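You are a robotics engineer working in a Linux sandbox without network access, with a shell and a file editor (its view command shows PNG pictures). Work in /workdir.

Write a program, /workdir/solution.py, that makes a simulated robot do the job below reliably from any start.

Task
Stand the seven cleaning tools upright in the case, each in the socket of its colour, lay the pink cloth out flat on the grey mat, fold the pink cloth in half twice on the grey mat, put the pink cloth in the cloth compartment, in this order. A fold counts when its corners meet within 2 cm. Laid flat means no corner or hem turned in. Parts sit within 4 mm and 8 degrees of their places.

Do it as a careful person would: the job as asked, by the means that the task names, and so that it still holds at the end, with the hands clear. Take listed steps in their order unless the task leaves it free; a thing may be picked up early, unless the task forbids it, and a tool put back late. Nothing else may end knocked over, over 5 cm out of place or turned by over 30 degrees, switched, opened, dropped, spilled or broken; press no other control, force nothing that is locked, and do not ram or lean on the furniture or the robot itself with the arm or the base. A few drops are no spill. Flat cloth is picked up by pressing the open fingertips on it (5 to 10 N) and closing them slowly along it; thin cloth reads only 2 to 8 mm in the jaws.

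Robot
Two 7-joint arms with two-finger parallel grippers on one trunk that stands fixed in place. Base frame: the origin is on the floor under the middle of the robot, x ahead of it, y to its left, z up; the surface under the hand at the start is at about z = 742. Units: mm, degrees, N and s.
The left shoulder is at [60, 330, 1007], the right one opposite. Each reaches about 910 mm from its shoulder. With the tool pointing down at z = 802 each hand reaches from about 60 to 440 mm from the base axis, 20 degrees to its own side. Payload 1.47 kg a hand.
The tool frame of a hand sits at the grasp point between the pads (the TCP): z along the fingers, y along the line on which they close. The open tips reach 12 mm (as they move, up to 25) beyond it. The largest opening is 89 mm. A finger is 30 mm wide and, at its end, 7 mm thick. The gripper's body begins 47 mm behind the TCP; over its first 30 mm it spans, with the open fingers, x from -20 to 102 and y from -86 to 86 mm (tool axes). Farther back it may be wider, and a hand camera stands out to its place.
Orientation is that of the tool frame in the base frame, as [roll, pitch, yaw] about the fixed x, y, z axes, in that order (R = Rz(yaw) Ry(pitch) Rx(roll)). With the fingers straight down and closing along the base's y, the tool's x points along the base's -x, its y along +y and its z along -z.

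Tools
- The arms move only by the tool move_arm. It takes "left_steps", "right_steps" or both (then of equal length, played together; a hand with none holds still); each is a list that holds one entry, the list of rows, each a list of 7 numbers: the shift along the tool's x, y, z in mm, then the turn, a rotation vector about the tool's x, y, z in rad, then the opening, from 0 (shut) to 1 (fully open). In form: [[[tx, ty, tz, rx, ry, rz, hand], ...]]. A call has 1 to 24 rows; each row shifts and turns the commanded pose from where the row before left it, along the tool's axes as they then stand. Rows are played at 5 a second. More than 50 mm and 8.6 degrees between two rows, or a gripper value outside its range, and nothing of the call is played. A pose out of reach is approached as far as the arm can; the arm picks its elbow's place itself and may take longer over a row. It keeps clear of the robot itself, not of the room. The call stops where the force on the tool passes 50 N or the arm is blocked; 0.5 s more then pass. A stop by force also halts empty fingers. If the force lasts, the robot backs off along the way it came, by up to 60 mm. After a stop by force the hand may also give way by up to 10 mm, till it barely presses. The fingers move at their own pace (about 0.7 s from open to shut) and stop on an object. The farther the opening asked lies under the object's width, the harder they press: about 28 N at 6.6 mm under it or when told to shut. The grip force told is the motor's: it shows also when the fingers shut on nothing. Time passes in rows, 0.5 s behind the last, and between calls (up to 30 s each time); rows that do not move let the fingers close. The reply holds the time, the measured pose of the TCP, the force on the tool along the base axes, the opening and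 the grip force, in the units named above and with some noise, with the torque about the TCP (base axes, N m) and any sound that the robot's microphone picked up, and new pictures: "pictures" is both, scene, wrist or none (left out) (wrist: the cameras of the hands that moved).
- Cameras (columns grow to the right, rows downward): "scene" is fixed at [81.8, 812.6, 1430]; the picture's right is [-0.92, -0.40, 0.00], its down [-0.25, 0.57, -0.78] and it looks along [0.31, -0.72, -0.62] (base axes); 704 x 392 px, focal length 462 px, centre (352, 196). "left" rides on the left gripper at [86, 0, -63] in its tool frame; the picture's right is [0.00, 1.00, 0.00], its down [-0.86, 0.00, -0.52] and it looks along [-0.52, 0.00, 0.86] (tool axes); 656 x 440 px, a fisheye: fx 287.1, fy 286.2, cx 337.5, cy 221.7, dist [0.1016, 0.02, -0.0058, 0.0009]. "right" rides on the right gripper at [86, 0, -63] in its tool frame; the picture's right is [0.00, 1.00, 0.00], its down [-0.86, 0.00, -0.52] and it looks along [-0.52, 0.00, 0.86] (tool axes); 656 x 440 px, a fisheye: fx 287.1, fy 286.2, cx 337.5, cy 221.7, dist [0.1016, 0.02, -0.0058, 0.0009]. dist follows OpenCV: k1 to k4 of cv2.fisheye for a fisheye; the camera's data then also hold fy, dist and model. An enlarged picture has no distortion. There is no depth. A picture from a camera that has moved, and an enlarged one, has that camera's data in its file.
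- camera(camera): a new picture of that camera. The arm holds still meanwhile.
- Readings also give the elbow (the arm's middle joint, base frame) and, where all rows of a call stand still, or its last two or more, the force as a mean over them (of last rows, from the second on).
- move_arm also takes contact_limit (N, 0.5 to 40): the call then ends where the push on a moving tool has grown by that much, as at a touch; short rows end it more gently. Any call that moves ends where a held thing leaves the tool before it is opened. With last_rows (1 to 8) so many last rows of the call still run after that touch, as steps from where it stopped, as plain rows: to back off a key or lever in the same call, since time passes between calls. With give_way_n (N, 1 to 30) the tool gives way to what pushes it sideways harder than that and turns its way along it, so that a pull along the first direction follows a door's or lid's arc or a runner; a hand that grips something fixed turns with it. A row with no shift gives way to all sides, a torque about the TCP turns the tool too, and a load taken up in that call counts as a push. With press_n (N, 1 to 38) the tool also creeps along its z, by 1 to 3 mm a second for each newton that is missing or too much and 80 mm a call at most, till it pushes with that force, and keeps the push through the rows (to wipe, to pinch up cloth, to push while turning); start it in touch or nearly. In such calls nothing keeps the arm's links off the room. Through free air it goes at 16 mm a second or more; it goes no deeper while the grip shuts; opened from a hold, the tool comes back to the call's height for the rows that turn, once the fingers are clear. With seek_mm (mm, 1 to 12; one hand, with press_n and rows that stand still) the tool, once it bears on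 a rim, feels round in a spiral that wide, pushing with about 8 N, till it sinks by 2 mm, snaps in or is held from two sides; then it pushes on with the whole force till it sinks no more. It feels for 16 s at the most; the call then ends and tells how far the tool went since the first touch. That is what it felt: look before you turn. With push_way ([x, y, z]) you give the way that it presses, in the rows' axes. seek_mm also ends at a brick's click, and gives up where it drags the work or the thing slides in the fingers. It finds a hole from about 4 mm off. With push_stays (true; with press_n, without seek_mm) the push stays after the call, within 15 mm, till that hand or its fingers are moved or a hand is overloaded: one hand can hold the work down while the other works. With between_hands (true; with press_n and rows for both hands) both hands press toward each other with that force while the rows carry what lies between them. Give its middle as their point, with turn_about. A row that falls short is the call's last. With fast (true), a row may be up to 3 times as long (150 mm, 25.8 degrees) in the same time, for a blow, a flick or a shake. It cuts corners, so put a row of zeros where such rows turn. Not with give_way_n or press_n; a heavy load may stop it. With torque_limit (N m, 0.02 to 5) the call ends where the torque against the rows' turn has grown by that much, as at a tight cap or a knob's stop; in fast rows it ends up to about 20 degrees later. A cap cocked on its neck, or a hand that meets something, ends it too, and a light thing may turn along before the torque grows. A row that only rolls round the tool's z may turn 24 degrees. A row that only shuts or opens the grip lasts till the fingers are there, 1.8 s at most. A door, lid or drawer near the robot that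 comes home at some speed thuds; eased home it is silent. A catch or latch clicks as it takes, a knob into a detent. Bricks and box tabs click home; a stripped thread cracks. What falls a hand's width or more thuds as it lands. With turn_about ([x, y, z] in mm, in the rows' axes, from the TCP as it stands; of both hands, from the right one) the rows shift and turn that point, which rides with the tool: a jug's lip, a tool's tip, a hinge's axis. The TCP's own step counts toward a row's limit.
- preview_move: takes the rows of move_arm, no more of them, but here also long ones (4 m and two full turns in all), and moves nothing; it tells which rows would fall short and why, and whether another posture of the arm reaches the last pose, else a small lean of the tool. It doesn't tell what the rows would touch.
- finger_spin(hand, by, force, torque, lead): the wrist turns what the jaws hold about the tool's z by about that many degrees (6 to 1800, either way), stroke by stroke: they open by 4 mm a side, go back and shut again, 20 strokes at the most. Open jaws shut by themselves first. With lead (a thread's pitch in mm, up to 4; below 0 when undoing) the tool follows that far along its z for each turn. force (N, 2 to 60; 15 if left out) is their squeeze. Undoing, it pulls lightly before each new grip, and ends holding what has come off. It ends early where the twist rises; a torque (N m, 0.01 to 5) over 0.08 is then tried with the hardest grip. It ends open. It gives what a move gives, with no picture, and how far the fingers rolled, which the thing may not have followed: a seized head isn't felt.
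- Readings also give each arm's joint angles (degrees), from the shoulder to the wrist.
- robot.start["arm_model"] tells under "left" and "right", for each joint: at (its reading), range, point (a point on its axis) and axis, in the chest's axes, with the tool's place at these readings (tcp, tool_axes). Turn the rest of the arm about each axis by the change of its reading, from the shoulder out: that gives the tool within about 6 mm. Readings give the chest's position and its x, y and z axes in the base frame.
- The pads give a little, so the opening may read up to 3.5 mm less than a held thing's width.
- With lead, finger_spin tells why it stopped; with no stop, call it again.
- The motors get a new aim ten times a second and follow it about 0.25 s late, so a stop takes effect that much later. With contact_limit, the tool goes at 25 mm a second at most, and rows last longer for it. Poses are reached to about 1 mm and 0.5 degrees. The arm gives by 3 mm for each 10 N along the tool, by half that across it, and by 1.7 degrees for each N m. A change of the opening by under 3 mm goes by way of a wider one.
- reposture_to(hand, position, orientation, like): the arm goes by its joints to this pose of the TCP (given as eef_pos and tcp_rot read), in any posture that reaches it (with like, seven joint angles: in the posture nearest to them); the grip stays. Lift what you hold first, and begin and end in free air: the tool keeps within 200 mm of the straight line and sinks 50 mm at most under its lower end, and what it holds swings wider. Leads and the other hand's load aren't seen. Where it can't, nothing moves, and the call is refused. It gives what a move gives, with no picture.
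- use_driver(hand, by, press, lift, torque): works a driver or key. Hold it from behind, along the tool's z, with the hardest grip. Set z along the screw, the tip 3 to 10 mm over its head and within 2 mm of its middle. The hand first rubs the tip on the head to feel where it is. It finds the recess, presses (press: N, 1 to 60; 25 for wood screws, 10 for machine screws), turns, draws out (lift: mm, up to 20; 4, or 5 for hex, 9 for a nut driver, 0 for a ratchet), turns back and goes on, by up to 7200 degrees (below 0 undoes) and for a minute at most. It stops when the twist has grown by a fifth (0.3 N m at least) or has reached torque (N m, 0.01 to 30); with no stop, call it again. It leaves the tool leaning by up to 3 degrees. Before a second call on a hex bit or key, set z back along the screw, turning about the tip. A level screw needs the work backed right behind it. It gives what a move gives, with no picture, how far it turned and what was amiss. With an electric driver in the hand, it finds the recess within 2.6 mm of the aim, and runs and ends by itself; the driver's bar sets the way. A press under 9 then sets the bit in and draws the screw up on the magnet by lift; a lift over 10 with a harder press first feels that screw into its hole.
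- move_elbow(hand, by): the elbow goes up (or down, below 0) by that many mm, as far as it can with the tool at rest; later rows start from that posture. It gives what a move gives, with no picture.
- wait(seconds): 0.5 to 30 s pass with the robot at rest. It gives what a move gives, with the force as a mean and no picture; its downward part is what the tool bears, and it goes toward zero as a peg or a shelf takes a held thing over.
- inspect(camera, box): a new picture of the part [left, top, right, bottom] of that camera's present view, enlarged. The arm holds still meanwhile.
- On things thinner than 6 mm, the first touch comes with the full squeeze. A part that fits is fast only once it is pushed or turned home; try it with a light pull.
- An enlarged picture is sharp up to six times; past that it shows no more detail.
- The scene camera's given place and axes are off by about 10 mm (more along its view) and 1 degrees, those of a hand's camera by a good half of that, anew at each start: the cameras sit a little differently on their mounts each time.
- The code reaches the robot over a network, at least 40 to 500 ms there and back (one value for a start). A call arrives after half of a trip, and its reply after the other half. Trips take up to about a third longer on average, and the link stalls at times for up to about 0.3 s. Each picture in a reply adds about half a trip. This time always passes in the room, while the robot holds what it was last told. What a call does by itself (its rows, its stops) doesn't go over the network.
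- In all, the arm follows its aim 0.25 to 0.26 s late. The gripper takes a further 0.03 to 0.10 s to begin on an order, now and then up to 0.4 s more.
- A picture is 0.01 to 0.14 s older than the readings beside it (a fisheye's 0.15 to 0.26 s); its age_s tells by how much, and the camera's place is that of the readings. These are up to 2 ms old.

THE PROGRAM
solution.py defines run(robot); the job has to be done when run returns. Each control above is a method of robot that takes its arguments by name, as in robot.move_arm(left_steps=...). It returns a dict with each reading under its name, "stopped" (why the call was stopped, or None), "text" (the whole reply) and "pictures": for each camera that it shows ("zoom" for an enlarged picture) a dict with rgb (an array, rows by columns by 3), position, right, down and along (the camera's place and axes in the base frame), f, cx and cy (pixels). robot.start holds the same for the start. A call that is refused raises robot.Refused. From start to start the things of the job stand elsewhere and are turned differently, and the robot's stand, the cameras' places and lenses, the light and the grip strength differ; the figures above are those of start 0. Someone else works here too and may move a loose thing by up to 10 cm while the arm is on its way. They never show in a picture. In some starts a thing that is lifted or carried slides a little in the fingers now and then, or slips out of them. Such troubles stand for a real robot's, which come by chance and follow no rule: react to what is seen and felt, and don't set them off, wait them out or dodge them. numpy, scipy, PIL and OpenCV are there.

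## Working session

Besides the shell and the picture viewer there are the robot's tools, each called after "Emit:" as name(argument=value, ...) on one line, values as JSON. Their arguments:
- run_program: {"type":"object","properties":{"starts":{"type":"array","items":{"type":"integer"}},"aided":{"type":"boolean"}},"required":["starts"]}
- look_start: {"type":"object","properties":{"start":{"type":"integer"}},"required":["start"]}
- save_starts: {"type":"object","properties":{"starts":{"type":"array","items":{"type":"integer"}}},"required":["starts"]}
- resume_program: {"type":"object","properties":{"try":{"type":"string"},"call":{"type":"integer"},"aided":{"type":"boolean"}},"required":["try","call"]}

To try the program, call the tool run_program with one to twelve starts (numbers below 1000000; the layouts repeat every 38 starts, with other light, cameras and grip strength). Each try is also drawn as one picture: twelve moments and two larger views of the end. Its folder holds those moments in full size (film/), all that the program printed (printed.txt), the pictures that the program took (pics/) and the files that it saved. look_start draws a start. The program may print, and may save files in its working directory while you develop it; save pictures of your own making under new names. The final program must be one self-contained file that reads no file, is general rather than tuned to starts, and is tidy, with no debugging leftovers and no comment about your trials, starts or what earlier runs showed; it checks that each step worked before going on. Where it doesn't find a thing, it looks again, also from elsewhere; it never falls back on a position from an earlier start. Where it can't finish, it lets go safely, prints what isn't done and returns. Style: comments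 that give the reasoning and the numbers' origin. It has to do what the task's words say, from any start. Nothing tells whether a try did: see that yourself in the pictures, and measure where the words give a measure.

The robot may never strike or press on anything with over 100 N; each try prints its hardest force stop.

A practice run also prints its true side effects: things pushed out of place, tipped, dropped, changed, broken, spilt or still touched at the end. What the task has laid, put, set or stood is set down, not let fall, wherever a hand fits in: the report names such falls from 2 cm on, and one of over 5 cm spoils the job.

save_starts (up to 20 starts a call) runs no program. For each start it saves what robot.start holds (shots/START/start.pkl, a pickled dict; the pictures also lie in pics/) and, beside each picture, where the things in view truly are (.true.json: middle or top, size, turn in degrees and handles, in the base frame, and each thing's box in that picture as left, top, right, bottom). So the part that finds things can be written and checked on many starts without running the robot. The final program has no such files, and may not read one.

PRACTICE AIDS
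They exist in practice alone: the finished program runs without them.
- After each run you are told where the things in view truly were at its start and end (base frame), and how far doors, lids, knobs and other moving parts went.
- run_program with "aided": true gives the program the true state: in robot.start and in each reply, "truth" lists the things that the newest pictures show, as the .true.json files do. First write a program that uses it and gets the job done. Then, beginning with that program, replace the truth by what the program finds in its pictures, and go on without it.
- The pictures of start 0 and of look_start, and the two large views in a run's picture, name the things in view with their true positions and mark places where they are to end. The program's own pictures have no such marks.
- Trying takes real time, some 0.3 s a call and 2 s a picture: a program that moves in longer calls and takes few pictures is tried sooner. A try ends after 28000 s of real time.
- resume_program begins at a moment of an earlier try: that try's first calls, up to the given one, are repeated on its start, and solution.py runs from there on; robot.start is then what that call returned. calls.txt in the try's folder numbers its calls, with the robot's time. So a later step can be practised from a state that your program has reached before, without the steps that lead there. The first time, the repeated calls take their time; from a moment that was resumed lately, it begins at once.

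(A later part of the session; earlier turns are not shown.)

View /workdir/w/a.png

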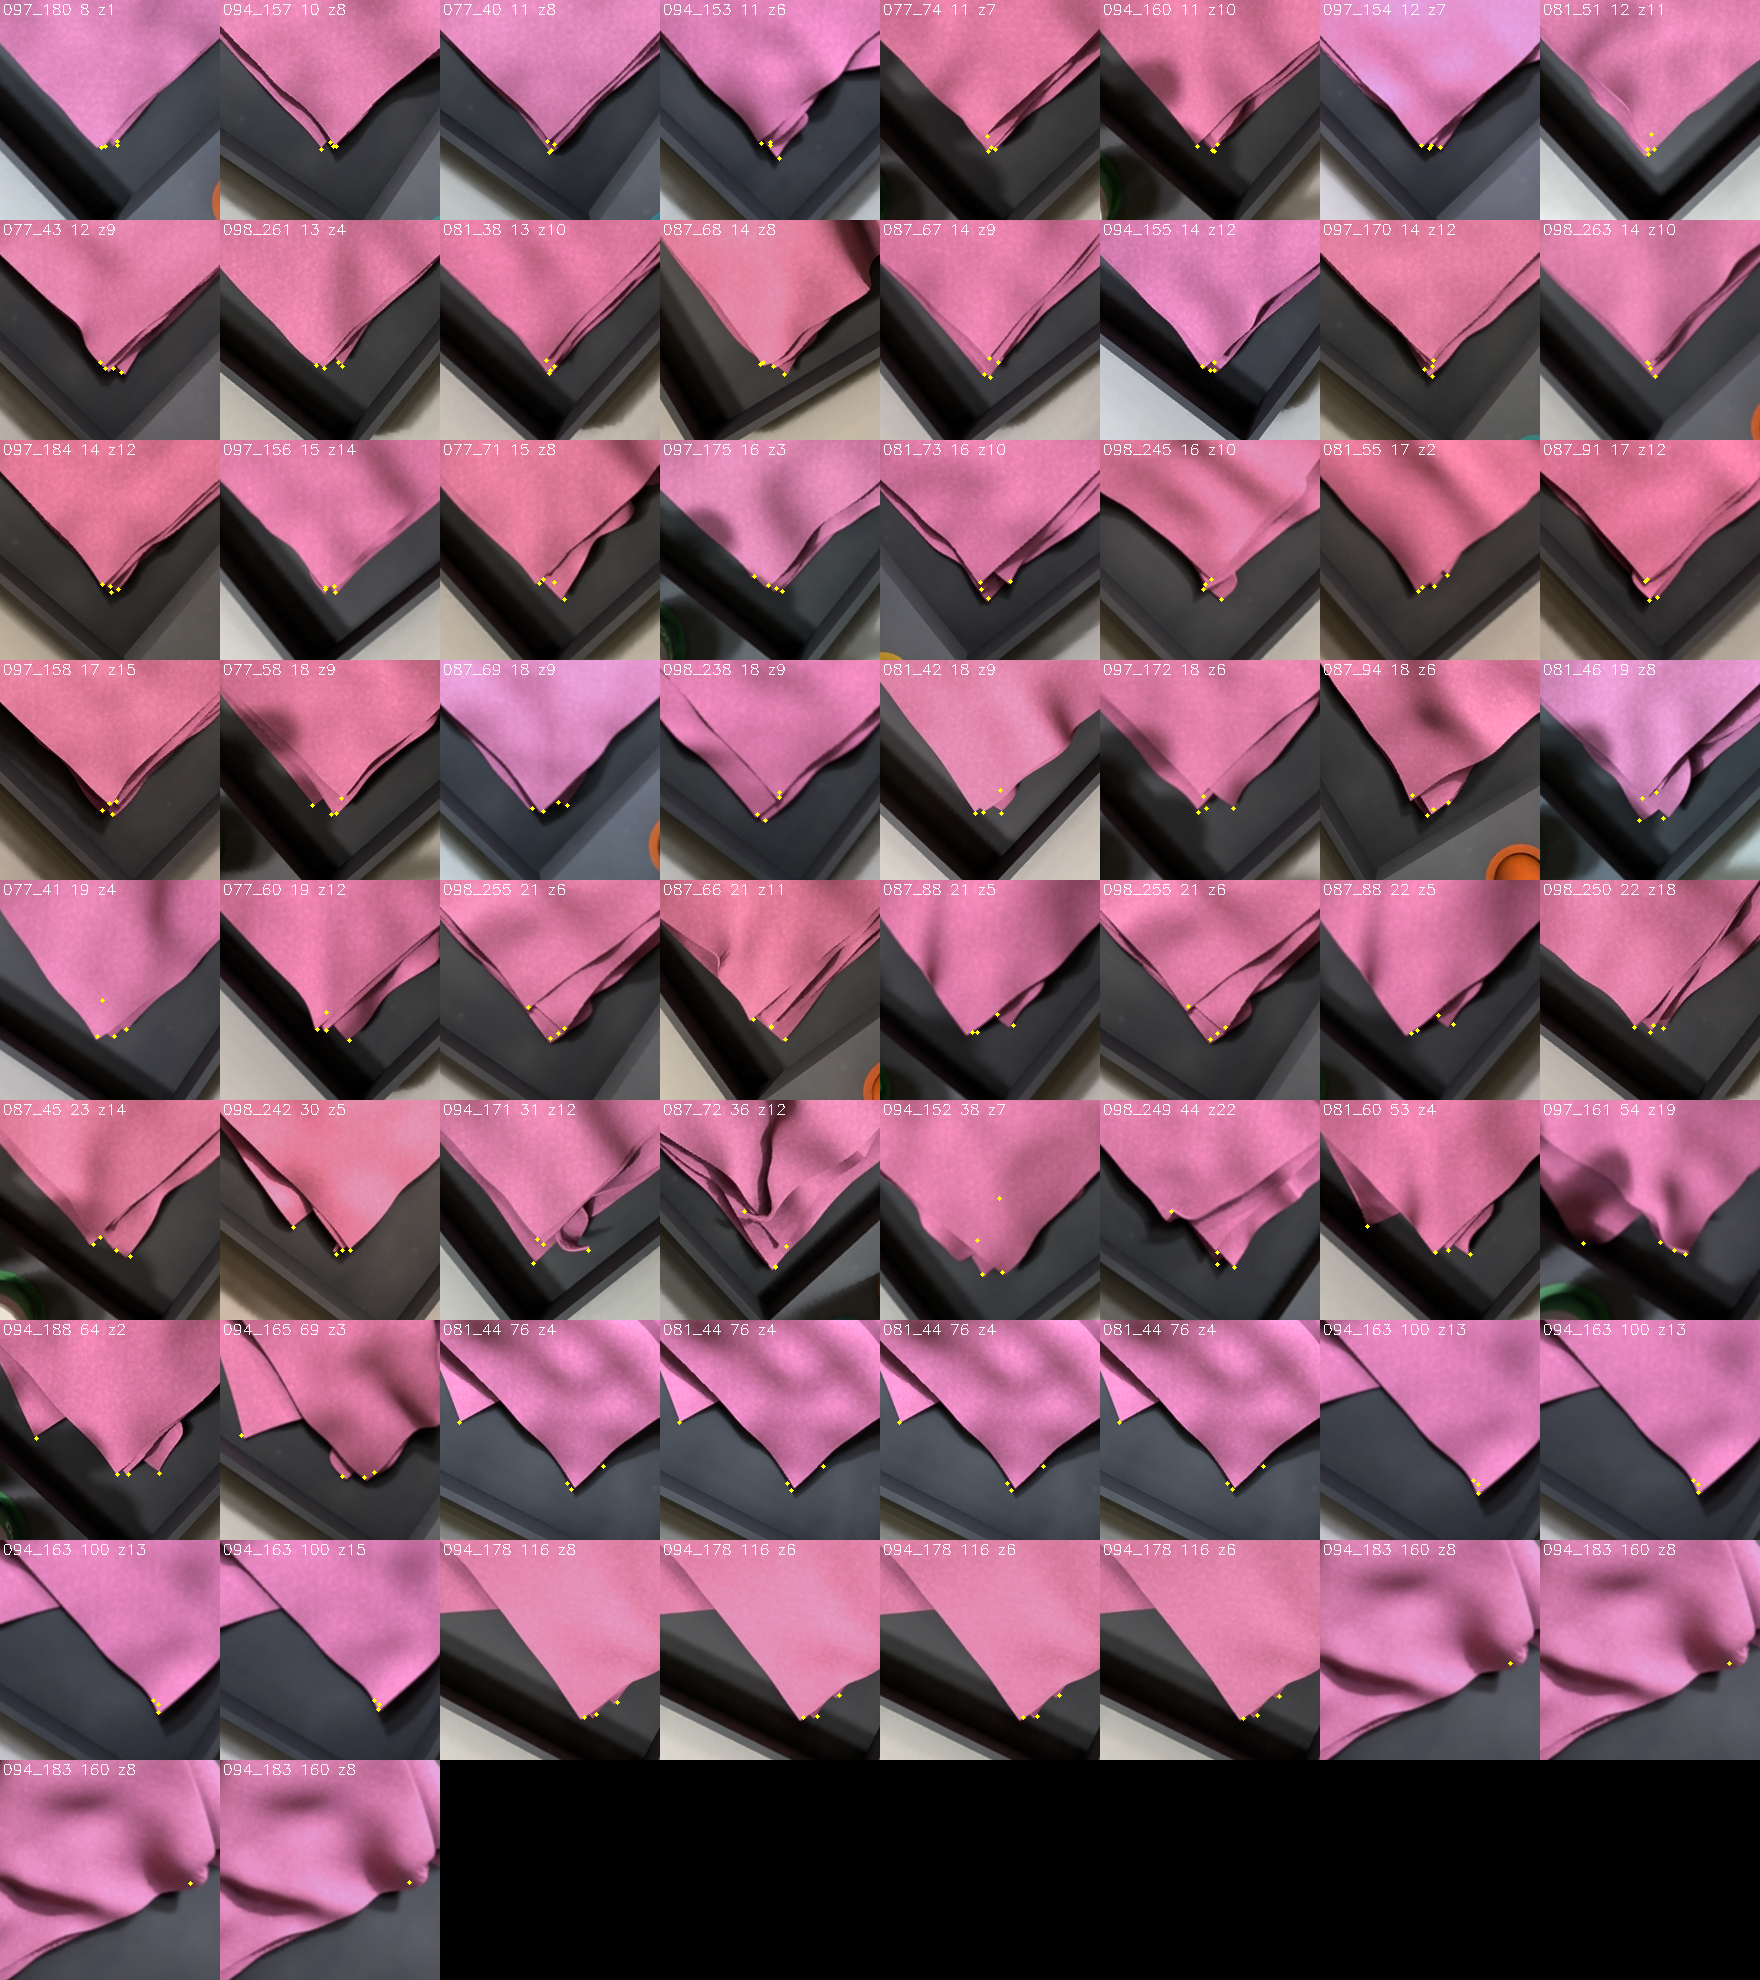

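```bash
cd /workdir; cat src/65_fold.py
```

```text
# ------------------------------------------------------------------------------------------
# Folding the cloth and putting it away
# ------------------------------------------------------------------------------------------
# Laying the doubled cloth down, as (distance from the end, height, lean). It hangs 140 mm deep,
# and at the end the fingers lean over, so that the fold comes to lie instead of standing up.
FOLD_PATH = ((205, 140, 0), (185, 112, 0), (130, 72, 15), (65, 38, 35), (0, 16, 50))
# The same for the packet, which first has to clear the tools. It is stiff and juts out from the
# fingers, so these lean back to let it hang: its tip is then 72 mm behind and 149 mm under them.
PACKET_PATH = ((152, 290, -45), (152, 178, -45), (136, 133, -40), (85, 74, -30), (28, 29, -15), (0, 10, -4))
# Turning one end over onto the other, as (share of the way, height, lean toward that other end).
# The arch is lower than a half circle, so that the lying half is not pulled at.
FLIP_PATH = ((0, 0, 65), (0.07, 40, 35), (0.25, 70, 5), (0.5, 82, -20), (0.75, 70, -40), (0.93, 40, -55), (1, 18, -55))
OVERHANG, BITE = 22.0, 19.0     # of the end beyond the table (more would droop), and of the fingers on it
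OFF_HEMS = 52.0                 # the end is held a little nearer to its loose corners than to its fold
SCOOP_POSTURE = (-10, 28, -30, 130, 60, 100, -78)       # elbow up, fingers pointing in from the right
# The least and the greatest (short, long) sides after each fold. A round fold takes up 12 mm.
FOLDED_SIDES = {1: ((112, 250), (150, 295)), 2: ((112, 125), (144, 149))}
# Ways to take the packet's corner, as (opening, distance from its tip). A small bite disturbs
# the layers least; a larger one is surer to get the lowest.
GATHERS = ((68, 15), (72, 17), (78, 20), (84, 23))
PACKET_REACH = 92.0             # half the packet's diagonal


class Folder(Spreader):
    """Lifted at the middles of two opposite sides, the cloth hangs in two halves and is laid down
    folded once. Fingers that pinch from above take only the top layer, so for the second fold
    one end is laid over the table's edge, where a finger gets under both."""

    def __init__(self, site):
        super().__init__(site)
        self.trails = []        # for each fold made so far, the bearing from it to the free edges
        self.gathers = []       # the ways of taking the packet that are yet to be tried
        # A plain pleat reads 2 to 5 mm. A thicker one is rolled up from one side, which would
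        # leave that half some 15 mm short.
        self.thickest_pleat = 6.0

    @property
    def brink(self):
        """The y of the table's right edge."""
        return self.site.mat.middle[1] + TABLE_FROM_MAT[0, 1]

    def is_folded(self, outline, times):
        """Corners that are 20 mm apart would make a side 10 mm longer or leave as much missing.
        Halves that lie askew show best along the first fold's free hems, which lie flattest."""
        least, most = FOLDED_SIDES[times]
        if len(self.trails) == times: log('folded?', times, outline.sides, outline.missing)
        sides = np.sort(outline.sides).reshape(2, 2).T
        return (len(self.trails) >= times and np.all((least < sides) & (sides < most)) and outline.missing.max() < 11 + 2 * times
                and outline.sides[outline.side_before(self.trails[0] + 180)] < CLOTH_SIZE + 9)

    def flip_poses(self, start, end):
        """The right hand's ideal poses for turning the cloth over, with its tips going from start to end."""
        turn = bearing(end - start)
        return [{self.rig.right: Pose.putting(TIP, at_height(start + share * (end - start), MAT_Z + height), turn - 90, lean * toward(turn))}
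                for share, height, lean in FLIP_PATH]

    def fold_once(self, outline):
        """It is laid down wholly on the mat, and then once more with its end over the brink."""
        mat, plans = self.site.mat, []
        k = outline.side_before(90)
        holds = list(self.pair_holds((outline.mid_side(k), outline.mid_side(k + 2)), ANY_TILT))
        for (cost, hold), x in itertools.product(sorted(holds, key=lambda option: option[0])[:6], mat.middle[0] + np.arange(-100, 101, 20)):
            turn = 180 * round(hold.frame.turn / 180)
            goal = Frame(np.array([x, self.brink - OVERHANG + HALF]) - 48 * toward(turn), turn)
            start = np.array([x, self.brink]) + (HALF / 2 - OFF_HEMS) * toward(turn)
            with suppress(Setback):
                ideals = hold.ideal(goal, *FOLD_PATH[-1]), *self.flip_poses(start, start + (0, CLOTH_SIZE - 2 * BITE))[::3]
                plans.append((cost + sum(map(shortfall, ideals)) / 15 + abs(x - mat.middle[0]) / 200, hold, goal))
        try:
            hold, goal = self.choose(plans, FOLD_PATH, "fold the cloth")
        except NoRoom:      # there is more of it nearer to the robot and further from the case
            return self.pull(outline, 90 * np.argmax(mat.to_local(outline.middle)))
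        log('fold', goal.middle - mat.middle, goal.turn, hold.leaning, [int(length(p.lean)) for p in hold.poses.values()], shortfall(hold.ideal(goal, *FOLD_PATH[-1])))
        self.pinch(self.hover(hold, outline, FOLD_GAP))
        if max(hand.gap for hand in hold.poses) > self.thickest_pleat:
            self.thickest_pleat += 2        # a crease may make it come out the same way each time
            self.rig.move(together(hold.poses, 8, stride=10))
            return self.leave_sheet(hold, goal)
        for place, over in ((Frame(goal.middle + (0, OVERHANG + 28), goal.turn), 0), (goal, 80)):
            self.hoist(hold, place, *FOLD_PATH[0][:2], over=over)
            self.lay(hold, place, FOLD_PATH)
            self.rig.settle()
            hold = hold.moved(place)
        self.release(hold.poses)
        self.trails, self.known_corners = [goal.turn], goal.to_base([(HALF - 25, -HALF), (HALF - 25, HALF)])

    def scoop(self, pose):
        """Takes the lower finger down outside the overhanging end, in under it and up to this
        pose. Then the upper finger closes on it."""
        hand, inward = self.rig.right, at_height(unit(pose.lean), 0)

        def station(back, height, gap):
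            lower = np.array([0, -np.sign(pose.axes[2, 1]) * gap / 2, finger_reach(gap)])
            return Pose.putting(lower, pose.to_base(TIP) - back * inward + height * UP, pose.yaw, pose.lean)

        ready = station(BITE + 15, 60, 62)
        self.site.travel(hand, ready, 62)
        if hand.wound_up:
            self.rig.move(hand.to(ready + 70 * UP))
            self.rig.untwist(hand, ready + 60 * UP, SCOOP_POSTURE)
            self.rig.move(hand.to(ready, stride=25))
        self.rig.move(*(hand.to(station(*place, 62), stride=12) for place in ((BITE + 15, -30), (5, -30), (2, -8), (0, 0))),
                      hand.to(station(0, 0, 0), 0, rows=6), hand.to(rows=2))
        self.check_hold([hand])

    def fold_again(self, outline):
        rig, k = self.rig, outline.side_before(90)
        ends = np.roll(outline.quad, -k, axis=0).reshape(2, 2, 2)
        corners = np.array([max(end, key=lambda point: point @ toward(self.trails[0])) for end in ends])
        end = corners[1] + OFF_HEMS * unit(ends[1].mean(axis=0) - corners[1])
        along = unit(ends[1].mean(axis=0) - ends[0].mean(axis=0))
        span = (end[1] - self.brink + OVERHANG - BITE) / along[1]
        log('flip', end, along, span)
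        ideals = self.flip_poses(end - span * along, end - (CLOTH_SIZE + 6 - span) * along)
        self.scoop(ideals[0][rig.right])
        rig.move(*(together(within_reach(ideal), stride=12) for ideal in ideals[1:]))
        self.check_hold([rig.right])
        self.release([rig.right])
        self.trails[1:], self.known_corners, self.gathers = [bearing(along)], corners[1:], list(GATHERS)

    def pat(self, hold, frame, ground=MAT_Z):
        """Where the cloth was held its upper layers stay arched, till they are pressed down."""
        poses = hold.at(frame, 20, ground - MAT_Z)
        self.rig.move(together(poses, 50, gap=0, rows=4))
        self.press(poses, DRAW)
        self.rig.move(together(poses, 40, stride=10))

    def plan_stow(self, frame, gap, bite):
        """The hold on the packet's corner, and its goal on a diagonal of the compartment."""
        case, turn, plans = self.site.case, frame.turn, []
        # Tilted fingertips would leave room for the lowest layer to pass beneath them.
        options = [(-tilt / 3, Pose.putting(TIP, at_height(frame.middle, MAT_Z + corner_drop(tilt)), yaw, tilt * toward(turn)))
                   for tilt in (0, -10, -20, -30) for yaw in (turn, turn + 180)]
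        pinches = [(cost - hand.side / 2, poses) for hand in self.rig.hands for cost, poses in self.pinches({hand: options}, gap)]
        for (cost, poses), diagonal in itertools.product(pinches, (45, -45, 135, -135)):
            hold, trail = Hold(frame, poses), case.turn + diagonal
            goal = Frame(case.to_base(COMPARTMENT_AT) - (PACKET_REACH - bite) * toward(trail), trail)
            with suppress(Setback):
                strain = sum(shortfall(hold.ideal(goal, *station)) for station in PACKET_PATH)
                plans.append((cost + abs(diagonal) / 180 + strain / 40, hold, goal))
        return self.choose(plans, PACKET_PATH, "put the cloth away")

    def corner_patch(self, outline, turn):
        """Places at which the scene camera shows the packet's corner, if it sees all of it."""
        seen = Outline.seen(self.rig.look_from_afar(outline.grown(80)), outline.middle, 150)
        if seen is None or seen.share < 0.9 * outline.share:
            return None
        tip = Frame(min(seen.points, key=lambda point: point @ toward(turn)), turn)
        return at_height(tip.to_base(level_grid(np.array([26, 0]), 10, 0, 2)[..., :2]), MAT_Z)

    def stow(self, outline):
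        """The fingers stand on the mat either side of the packet's loose corner, so they gather
        up all four layers just where these have to stay together. Hanging from there, it is laid
        down along a diagonal of the compartment."""
        rig = self.rig
        gap, bite = self.gathers.pop(0) if self.gathers else GATHERS[-1]
        corner = max(outline.quad, key=lambda point: point @ toward(self.trails).sum(axis=0))
        turn = bearing(outline.quad.mean(axis=0) - corner)
        frame = Frame(corner + bite * toward(turn), turn)
        rig.rest(rig.right)
        patch = self.corner_patch(outline, turn)
        self.site.check_case(rig.left)
        if patch is None:       # the arm may have been in the way
            patch = self.corner_patch(outline, turn)
        hold, goal = self.plan_stow(frame, gap, bite)
        log('stow', [h.side for h in hold.poses], self.site.case.middle, hold.frame.turn, goal.turn, goal.turn - self.site.case.turn, hold.leaning, [length(p.lean) for p in hold.poses.values()], [shortfall(hold.ideal(goal, *station)) for station in PACKET_PATH])
        self.hover(hold, outline, gap)
        if (gap, bite) == GATHERS[0]:       # once it is gathered, a pat would topple its tips
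            self.pat(hold, frame)
        rig.move(together(hold.poses, HOVER, gap=gap, rows=4))
        self.pinch(hold.at(frame, height=finger_reach(gap) - TIP[2]))
        lift = [together(hold.at(frame, 0.6 * back, *rest), stride=20) for back, *rest in PACKET_PATH[::-1]]
        # With only the corner peeled back, a layer that was missed shows, and no harm is done yet.
        rig.move(lift[2])
        rig.settle()
        if patch is not None and self.gathers:
            view = rig.look_from_afar(patch)
            log('left?', np.mean(view.sample(pinkness(view), patch) > 0))
            if np.mean(view.sample(pinkness(view), patch) > 0) > 0.15:
                rig.move(lift[1], lift[0])
                self.release(hold.poses)
                raise Setback("a corner of the cloth stayed on the mat")
        rig.move(*lift[3:])
        self.lay(hold, goal, PACKET_PATH)
        self.release(hold.poses)
        self.pat(hold, goal, CASE_FLOOR)

    def tuck_in(self):
        """Tells whether the packet is in its compartment, after pushing in what rests on the wall."""
        rig, case, hand = self.rig, self.site.case, self.rig.left
        compartment = Frame(case.to_base(COMPARTMENT_AT), case.turn)
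        for _ in range(4):
            rig.rest(rig.right)
            rig.move(hand.to(hand.view_pose(at_height(compartment.middle, CASE_FLOOR), 330, above=18), OPEN))
            rig.settle()
            outline = Outline.seen(hand.look_closely(level_grid(compartment.middle, 130, CASE_TOP, 130)), compartment.middle, 160, CASE_TOP)
            if outline is None:
                return False
            local = compartment.to_local(outline.points)
            index, axis = peak(np.abs(local))
            excess = abs(local[index, axis]) - COMPARTMENT_SIZE / 2
            log('stowed?', outline.sides, outline.missing, excess)
            if not 2 < excess < 40:
                break
            frame = Frame(outline.points[index], case.turn + 90 * axis + 180 * (local[index, axis] > 0))
            path = (-20, 40), (-20, 0), (excess + 12, 0)
            with suppress(NoRoom):
                hold = self.fingertips(frame, CASE_TOP + 2.5, path)
                for pusher, pose in hold.at(frame, *path[0]).items():
                    rig.rest(rig.other(pusher))
                    self.site.travel(pusher, pose, 0)
                self.stroke(hold, path)
        # A layer that has come open on the way sticks out and spoils the square.
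        return excess < 10 and outline.sides.max() < 150 and outline.missing.max() < 18

    def step(self):
        """Looks at the cloth and does what comes next. Tells whether the job was finished already.
        A fold that has come out badly is spread out again."""
        try:
            outline = self.look()
            if self.is_folded(outline, 2):
                self.stow(outline)
            elif self.is_folded(outline, 1):
                self.fold_again(outline)
            elif not self.is_flat(outline):
                self.trails = []
                self.spread(outline)
            elif not self.smooth_corners(outline):
                self.fold_once(outline)
        except Astray:
            if len(self.trails) == 2 and self.tuck_in():
                return True
            self.trails = []
            self.fetch()
        return False
```

```bash
cd /workdir; cat src/60_cloth.py
```

```text
# ------------------------------------------------------------------------------------------
# Spreading the cloth
# ------------------------------------------------------------------------------------------
# Standing on their corners, the fingers take the cloth along; standing flat, they often slide.
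INWARD_TILT = (12, 20, 28)
ANY_TILT = (*INWARD_TILT, 0, -12, 38, -22, -32)
# Ways of laying hanging cloth down, as (distance from the end, height, lean). The hands go
# further than the cloth is long, so that its end is dragged a little and can't tuck under.
STRIP_PATH = ((420, 370, 0), (310, 325, 0), (170, 225, 0), (0, 150, 0))
TRIANGLE_PATH = ((300, 230, 0), (215, 180, 0), (100, 110, 0), (25, 45, 15), (0, 15, 25))
SHEET_PATH = ((290, 235, 0), (215, 190, 0), (100, 115, 0), (25, 50, -10), (-8, 28, -20), (0, 10, -15))

# Strokes over a corner that is turned in, as (distance inward, height) from 32 mm within its crease.
# The outward one turns back a tip that lies on top; the inward one rolls the crease off one beneath.
OUTWARD = ((0, 14), (0, 5), (0, 1.5), (-42, 1.5))
INWARD = ((0, 14), (-38, 14), (-38, 10), (-28, 7), (-19, 0))


def rectangle(near, far, half):
    return np.array([(near, -half), (far, -half), (far, half), (near, half)], float)


# Where the cloth ends up, from the line between the hands.
TRIANGLE = np.array([(0, -150), (0, 150), (200, 0)])
SHEET = rectangle(-20, CLOTH_SIZE - 60, HALF)
SHEET_TURNS = np.arange(-10, 11, 5)     # more would not fit on the mat


class Spreader(Handler):
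    """Gets the cloth from any heap to lying flat on the mat.

    One hand takes it beside a free corner and draws it out into a strip, whose far end is the
    opposite corner. Laid down by these two, it forms a triangle with a third corner at the apex.
    Held beside two neighbouring corners, it hangs open and is laid out."""

    def __init__(self, site):
        super().__init__(site)
        self.known_corners = []     # where the last step has left corners of the cloth
        self.pulls = []             # the ends of the laid sheet that are yet to be pulled
        self.strokes = []           # and the strokes that its corners may yet get
        self.relaid = False         # whether the last step was to lay it out by two corners

    def overview(self, hand):
        """A view from over the mat, and the cloth's rough outline in it."""
        rig, mat = self.rig, self.site.mat
        if not self.holding(rig.other(hand)):
            rig.rest(rig.other(hand))
        with suppress(FellShort):
            rig.move(hand.to(hand.view_pose(at_height(mat.middle, MAT_Z), 420, above=18), OPEN))
        rig.settle()
        return Outline.seen(hand.look(), mat.middle, 450)

    def look(self, hand=None, heights=False):
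        """The outline of the cloth on the mat; its heights take three more views."""
        rig, hand = self.rig, hand or self.rig.right
        outline = self.overview(hand)
        if outline is None or np.any(np.abs(self.site.mat.to_local(outline.middle)) > MAT_SIZE / 2):
            raise Astray("the cloth is not on the mat")
        view = hand.look_closely(outline.grown(12))
        outline = Outline.seen(view, outline.middle, 240) or outline
        if heights:
            others = []
            for slant, aside in ((28, 0), (-12, 26), (-12, -26)):
                rig.move(hand.to(hand.view_pose(at_height(outline.middle, MAT_Z), 380, slant, above=18, aside=aside)))
                rig.settle()
                others.append(hand.look_closely(outline.grown(20)))
            outline.measure_heights(view, others)
        return outline

    def likelihood(self, corner):
        return corner.promise + any(length(corner.at - known) < 45 for known in self.known_corners) / 2

    def pair_holds(self, edges, tilts, sides=(1, -1)):
        """(cost, hold) for the ways in which the two hands can pinch pleats into two edges.
        The cloth is to trail to the left (side 1) or the right (-1) of the line between them."""
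        middle, line = (edges[0].middle + edges[1].middle) / 2, bearing(edges[1].middle - edges[0].middle)
        ahead = np.mean([hand.heading(middle) for hand in self.rig.hands])
        hands = self.rig.hands[::-1] if wrap(line - ahead) > 0 else self.rig.hands
        for cost, poses in self.pinches({hand: pleat_poses(edge, tilts) for hand, edge in zip(hands, edges)}):
            for side in sides:
                yield cost, Hold(Frame(middle, line + 90 * side), poses)

    def plans(self, holds, turns, shape, path, sequel=lambda goal: 0, shift=(0, 0)):
        """(cost, hold, goal) for laying each hold down with each turn that leaves the arms
        uncrossed. sequel gives what the next step will cost from there."""
        places = {}
        for (cost, hold), turn in itertools.product(holds, turns):
            tips = {hand: hold.frame.to_local(pose.to_base(TIP)) for hand, pose in hold.poses.items()}
            if tips[self.rig.left][1] * np.cos(np.radians(turn)) <= 0:
                continue
            if turn not in places:
                stations = {hand: [tip, tip + (0.85 * path[0][0], 0)] for hand, tip in tips.items()}
                strain, goal = self.place(turn, shape, stations, shift)
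                places[turn] = strain + sequel(goal), goal.middle
            strain, middle = places[turn]
            yield cost + strain, hold, Frame(middle, wrap(turn, hold.frame.turn))

    def first_hold(self, outline):
        """The best one-handed hold beside a free corner, and whether that corner lies back along
        the outline (way 1) or ahead (-1). Failing that, a hold away from any corner."""
        edges, options = [], []
        # The other hand will have to reach all over the mat, and does so easily up to 740 mm.
        # Where way and hand are of the same sign, it will even have to work at the far side.
        strains = {hand: max(length(self.site.mat.middle - self.rig.other(hand).shoulder[:2]) - 740, 0) / 50
                   for hand in self.rig.hands}
        costs = {(hand, way): strain + hand.side / 10 + (way == hand.side) * (0.2 + sum(strains.values()))
                 for hand, strain in strains.items() for way in (1, -1)}
        for corner, way in itertools.product(outline.corners[:5], (1, -1)):
            edge, doubt = outline.edge(corner.along + way * OFF_CORNER)
            short = max(OFF_CORNER - corner.runs[int(way < 0)], 0)
            edges.append((doubt - 2 * self.likelihood(corner) + short / 30, edge, way))
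        for along in np.arange(0, len(outline.points) * OUTLINE_PITCH, 30):
            edges.append((*outline.edge(along)[::-1], 1))
        for doubt, edge, way in sorted(edges, key=lambda entry: entry[0]):
            if len(options) < 12 and outline.off_corners(edge):
                options += [(doubt + cost / 20 + costs[hand, way], Hold(edge, poses), way)
                            for hand in self.rig.hands for cost, poses in self.pinches({hand: pleat_poses(edge, ANY_TILT)})]
        if not options:
            raise Astray("no edge of the cloth can be reached")
        return min(options, key=lambda option: option[0])[1:]

    def draw_out(self, hold, twist, extent):
        """Lifts the cloth by one hand and drags its lower end, which is expected to trail that
        far behind, into the other one's reach."""
        (hand,), hold, plans = hold.poses, hold.moved(hold.present), []
        shape = [(80, 0), *rectangle(extent - 80, extent + 20, 90), (extent + 90, 0)]
        stations = {hand: [(0, 0), (360, 0)], self.rig.other(hand): [(extent - 80, -50), (extent - 80, 50)]}
        for turn in range(50, 151, 10):
            cost, goal = self.place(-hand.side * turn, shape, stations)
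            plans += [(cost + abs(turn - 100) / 100 + abs(off) / 30,
                       Hold(Frame(hold.frame.middle, hold.frame.turn + twist + off), hold.poses), goal)
                      for off in range(-60, 61, 20)]
        hold, goal = self.choose(plans, STRIP_PATH, "draw the cloth out")
        self.hoist(hold, goal, *STRIP_PATH[0][:2], over=80)
        self.lay(hold, goal, STRIP_PATH)
        return goal

    def far_edges(self, hand, strip):
        """Looks at the free end of a strip for places beside the corner there, which may be
        curled or half hidden. This hold only has to stretch the strip, so any near it will do."""
        end = strip.to_base((220, 0))
        with suppress(FellShort):
            self.rig.move(hand.to(hand.view_pose(at_height(end, MAT_Z), 300, 10), OPEN))
        self.rig.settle()
        outline = Outline.seen(hand.look_closely(at_height(strip.to_base(rectangle(60, 340, 130)), MAT_Z)), end, 200)
        if outline is None:
            raise Slipped("the cloth is not where it was laid")
        distances = length(outline.points - strip.middle) * (strip.to_local(outline.points)[:, 0] > 60)
        if distances.max() < 140:
            raise Setback("the cloth hangs bunched up")
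        ends = [corner.along for corner in outline.corners
                if corner.promise > 0.2 and length(corner.at - strip.middle) > distances.max() - 15]
        edges = [outline.edge(along + way * OFF_CORNER) for along in (*ends, np.argmax(distances) * OUTLINE_PITCH) for way in (1, -1)]
        log('far', distances.max(), [(round(c.promise, 2), strip.to_local(c.at), c.runs) for c in outline.corners if c.along in ends], [round(e[1], 2) for e in edges])
        return outline, [edge for edge, _ in sorted(edges, key=lambda option: option[1]) if outline.off_corners(edge)]

    def apex_edges(self, hand, way):
        """Looks for the free corner at the end of the hem that begins by the other hand, and for
        the place beside it on its other hem, which lies that way along the outline. Where the
        triangle's second layer is in the way there, the first hem has to do."""
        outline, edges = self.look(hand), []
        for corner, hem in itertools.product(outline.broad_corners, (way, -way)):
            offset = self.rig.other(hand).tip[:2] - corner.at
            edge, doubt = outline.edge(corner.along + hem * OFF_CORNER)
            if 150 < length(offset) < CLOTH_SIZE and corner.sides[int(way > 0)] @ unit(offset) > 0.75 and doubt < 0.7:
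                log('apex', hem * way, corner.blunt, length(offset), corner.runs, doubt)
                edges.append((doubt - corner.runs[int(way < 0)] / 200 + 2 * (hem != way), edge))
        return outline, [edge for _, edge in sorted(edges, key=lambda option: option[0])]

    def join(self, anchor, outline, edges, side, width, turns, shape, path, **wishes):
        """The free hand joins the anchoring one on one of these edges, and they lay the cloth
        down, trailing to the left (side 1) or right (-1) of the line from the anchor to the
        other hand. Returns hold and goal, or None if there is no way to."""
        first, = anchor.poses
        second = self.rig.other(first)
        for edge in edges:
            line = bearing(edge.middle - first.tip[:2])
            frame = Frame((edge.middle + first.tip[:2]) / 2, line + 90 * side)
            options = self.pinches({first: [(0, first.pose)], second: pleat_poses(edge, ANY_TILT)})
            for _, poses in sorted(options, key=lambda option: option[0]):
                # Each hand will turn its pleat to run toward the other.
                twists = {first: line - anchor.present.turn, second: line + 180 - edge.turn}
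                slack = Hold(frame, {hand: Pose.putting(TIP, at_height(pose.to_base(TIP), MAT_Z), pose.yaw + wrap(twists[hand]),
                                                        INWARD_TILT[0] * toward(line + 180 * (hand is second)))
                                     for hand, pose in poses.items()})
                plans = self.plans([(0, slack.widened((width - slack.width) / 2))],
                                   turns + 90 * (side - first.side), shape, path, **wishes)
                try:
                    hold, goal = self.choose(plans, path, "lay the cloth down")
                except NoRoom:
                    continue
                self.pinch(self.hover(Hold(frame, poses), outline))
                return self.lay_taut(hold, goal, path), goal
        return None

    def lay_taut(self, hold, goal, path):
        back, height = path[1][0], path[0][1]
        slack = hold.widened((length(self.rig.left.tip - self.rig.right.tip) - hold.width) / 2 - 6)
        self.hoist(slack, goal, back, height, over=HALF / 2)
        hold = self.stretch(hold, goal, back, height)
        self.lay(hold, goal, path)
        return hold

    def leave_sheet(self, hold, goal, side=1):
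        """The sheet is least tidy where it was held, most so on the left (side 1) or the right of
        the way it trails. So it is first pulled away from there."""
        self.release(hold.poses)
        turn = 90 * round(goal.turn / 90)
        self.pulls, self.strokes = [turn - 90 * side * k for k in range(2, 8)], [OUTWARD, INWARD, OUTWARD]
        self.known_corners = []

    def open_up(self, outline):
        """From a heap by way of strip and triangle to the open sheet."""
        anchor, way = self.first_hold(outline)
        first, = anchor.poses
        second = self.rig.other(first)

        def apex_cost(goal):
            """Will the second arm get past the first one to the apex?"""
            tips = {first: (0, 150 * way), second: (160, -20 * way)}
            poses = {hand: Pose.putting(TIP, at_height(goal.to_base(tip), MAT_Z + HOVER * (hand is second)),
                                        hand.heading(goal.middle)) for hand, tip in tips.items()}
            return (max(40 - arm_clearance(poses, 0), 0) / 10
                    + max(length((poses[second].tcp - second.shoulder)[:2]) - 660, 0) / 15)

        log('anchor', first.name, way, anchor.frame.middle)
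        self.pinch(self.hover(anchor, outline))
        self.known_corners, extent = [], CLOTH_SIZE + 5
        for twist in (0, 60, -60):
            strip = self.draw_out(anchor, twist, extent)
            outline, edges = self.far_edges(second, strip)
            extent = min(extent - 30, strip.to_local(outline.points)[:, 0].max())
            if self.join(anchor, outline, edges, way, 300, way * np.arange(-40, 21, 10), TRIANGLE, TRIANGLE_PATH, sequel=apex_cost):
                self.known_corners = [second.tip[:2]]
                self.release([second])
                laid = self.join(anchor, *self.apex_edges(second, -way), -way, 245, SHEET_TURNS, SHEET, SHEET_PATH, shift=(100, 40 * way))
                return self.leave_sheet(*laid, -way) if laid else self.release([first])
            self.rig.rest(second)
        raise Setback("the second hand found no place on the cloth")

    def lay_by_end(self, outline):
        """Lays the cloth out anew from two free corners with a whole hem between them, held
        beside them on their other hems. Tells whether there were such corners."""
        options = []
        for first, second in outline.hems():
            edges, doubts = zip(outline.edge(first.along - OFF_CORNER), outline.edge(second.along + OFF_CORNER))
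            likelihood = self.likelihood(first) + self.likelihood(second)
            log('end', first.at, second.at, doubts, likelihood)
            # On a cloth that is nearly open, even a curled corner is surely one of its own.
            if max(doubts) < 1 + outline.share and likelihood > 1 - outline.share:
                plans = self.plans(self.pair_holds(edges, ANY_TILT, (1,)), np.r_[SHEET_TURNS, SHEET_TURNS + 180],
                                   SHEET, SHEET_PATH, shift=(100, 0))
                with suppress(NoRoom):
                    options.append((sum(doubts) - likelihood, *self.choose(plans, SHEET_PATH, "lay the cloth out")))
        if options:
            _, hold, goal = min(options, key=lambda option: option[0])
            self.pinch(self.hover(hold, outline))
            self.leave_sheet(self.lay_taut(hold, goal, SHEET_PATH), goal)
        return bool(options)

    def on_mat(self, points, margin=0.0):
        return np.all(np.abs(self.site.mat.to_local(points)) < MAT_SIZE / 2 - margin)

    def pull(self, outline, turn):
        """Slides the sheet so that it trails with that bearing, by the leading corners or else
        by the middle between them. The mat holds the rest back, which takes out ridges and
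        unrolls a hem that is tucked under."""
        k = outline.side_before(turn)
        frame = Frame(outline.mid_side(k).middle, turn)
        inward, along = frame.to_local(outline.points).T
        # A short side may have a corner tucked under, where pressing would leave a crease.
        lacking = CLOTH_SIZE - outline.sides[k]
        aside = max(outline.sides[k] / 2 - 25 - max(1.5 * lacking, 0), 80)

        def touches(hand, station):
            point = at_height(frame.to_base((inward[np.abs(along - station) < 15].min() + 24, station)), MAT_Z)
            for outward, yaw in itertools.product((0, 15, -15, 28, -28, 42), (turn, turn + 180)):
                lean = 10 * toward(turn) + outward * toward(hand.heading(point))
                yield abs(outward) / 40, Pose.putting(TIP, point + corner_drop(length(lean)) * UP, yaw, lean)

        (left, right), gaps = self.rig.hands, {1: 70, 2: 0}
        room = MAT_SIZE / 2 @ np.abs(toward(turn)) - frame.to_local(self.site.mat.middle)[0] + inward.min() - 20
        longest = np.clip(room, 60 if outline.share < 0.95 else 10, 110)
        plans = [(cost - 3 * len(poses) - way / 20, Hold(frame, poses), Frame(frame.to_base((-way, 0)), turn))
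                 for stations in ({left: aside, right: -aside}, {left: -aside, right: aside}, {left: 0}, {right: 0})
                 for cost, poses in self.pinches({hand: touches(hand, at) for hand, at in stations.items()}, gaps[len(stations)])
                 for way in np.arange(longest, 9, -15)]
        hold, goal = self.choose(plans, ((0, 0, 0),), "pull the cloth smooth")
        log('pull', turn, length(goal.middle - frame.middle), aside, [h.side * int(length(p.lean)) for h, p in hold.poses.items()])
        self.press(self.hover(hold, outline, gaps[len(hold.poses)]), DRAW)
        self.draw(hold.poses, frame, length(goal.middle - frame.middle), np.clip(lacking / 2 + 5, 3, 10))

    def fingertips(self, frame, z, path):
        """The hold of one closed hand at a frame and height, its flat side along the frame's x."""
        options = [(abs(lean) / 10, Pose.putting(TIP, at_height(frame.middle, z), frame.turn + side, lean * toward(frame.turn)))
                   for lean in (0, -12, 12, -24, 24, -36, 36) for side in (90, -90)]
        plans = [(cost + length(frame.middle - hand.shoulder[:2]) / 300, Hold(frame, poses), frame)
                 for hand in self.rig.hands for cost, poses in self.pinches({hand: options}, 0)]
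        return self.choose(plans, path, "stroke the cloth")[0]

    def stroke(self, hold, path):
        for station in path:
            self.rig.move(together(hold.at(hold.frame, *station), stride=5))
        self.rig.move(together(hold.at(hold.frame, path[-1][0], 90), stride=20))

    def smooth_corners(self, outline):
        """Gives each corner that is turned in the next kind of stroke. Tells whether it did."""
        ears = [corner for corner in outline.broad_corners if corner.blunt > 6 and self.strokes]
        path = self.strokes.pop(0) if ears else None
        for corner in ears:
            log('ear', corner.blunt, corner.at, len(self.strokes))
            turn = bearing(corner.sides.sum(axis=0))
            with suppress(NoRoom):
                hold = self.fingertips(Frame(corner.at + 32 * toward(turn), turn), MAT_Z + 2, path)
                # The heights have to be finer than the arm knows them, so they count from a touch.
                self.press(self.hover(hold, outline, 0), TOUCH)
                self.stroke(Hold(hold.frame, {hand: hand.pose for hand in hold.poses}), path)
        return bool(ears)

    def is_flat(self, outline):
        """A hem turned in takes 20 mm off two sides, and more than a corner's tip leaves 15
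        missing. While many pulls are still to come, even low ridges are not put up with."""
        log('flat?', outline.share, outline.sides, outline.missing)
        leeway = 1 - len(self.pulls) / 12
        return (outline.share > 0.95 and np.all(np.abs(outline.sides - CLOTH_SIZE) < 15 * leeway)
                and outline.missing.max() < 9 + 4 * leeway and self.on_mat(outline.points))

    def spread(self, outline):
        """Takes the cloth one step nearer to lying flat."""
        # Pulls don't undo a hem that is turned over on top, so they go on only while they gain.
        if self.pulls and outline.share > np.interp(len(self.pulls), (3, 6), (0.9, 0.6)):
            return self.pull(outline, self.pulls.pop(0))
        self.pulls, outline = [], self.look(heights=True)
        # If laying it out by two corners has left it doubled, they were not its own.
        self.relaid = (outline.share > 0.7 or not self.relaid) and self.lay_by_end(outline)
        if not self.relaid:
            self.open_up(outline)

    def fetch(self):
        """Brings the cloth from wherever it lies to the middle of the mat."""
        site, rig = self.site, self.rig
        rig.rest(rig.right)
        outline = site.search(rig.left, lambda view: Outline.seen(view, site.mat.to_base(TABLE_FROM_MAT.mean(axis=0)), 480), "cloth")
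        middle = outline.points.mean(axis=0)
        places = (middle + np.array([0.0, 0.4, 0.8])[:, None, None] * (outline.points[::150] - middle)).reshape(-1, 2)
        for place, hand in itertools.product(places[site.on_table(places, 30)], rig.hands):
            heading, point = hand.heading(place), at_height(place, site.ground(place))
            options = [(0, Pose.putting(finger_reach(PINCH_GAP) * UP, point + corner_drop(tilt) * UP, heading, tilt * toward(heading)))
                       for tilt in (*INWARD_TILT, -12, 40)]
            for _, poses in self.pinches({hand: options}):
                hold = Hold(Frame(place, heading), poses)
                self.pinch(self.hover(hold, outline))
                return self.let_go()
        raise Setback("the cloth is out of reach")

    def let_go(self):
        """Lays what the hands hold on the mat and takes them clear. It is lowered on a slope,
        since it would coil up into a tight heap if it came straight down."""
        rig, mat = self.rig, self.site.mat
        hands = [hand for hand in rig.hands if self.holding(hand)]
        for hand in rig.hands:
            if hand not in hands:
                rig.move(hand.to(gap=max(hand.asked_gap, 20)))
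                rig.rest(hand)
        if hands:
            middle = np.mean([hand.tip for hand in hands], axis=0)
            way, height = (np.array([115, -115 * hands[0].side]), 360) if len(hands) == 1 else (np.array([100, 0]), 240)
            stations = at_height(middle, MAT_Z + height), at_height(mat.middle + way, MAT_Z + height), at_height(mat.middle - way, MAT_Z + 22)
            for poses in [{hand: hand.tip_pose(hand.tip - middle + station, hand.pose.yaw) for hand in hands} for station in stations]:
                with suppress(FellShort):       # the next station is nearer
                    rig.move(together(poses, stride=20))
            self.release(hands)
        for hand in hands:
            rig.rest(hand)
```

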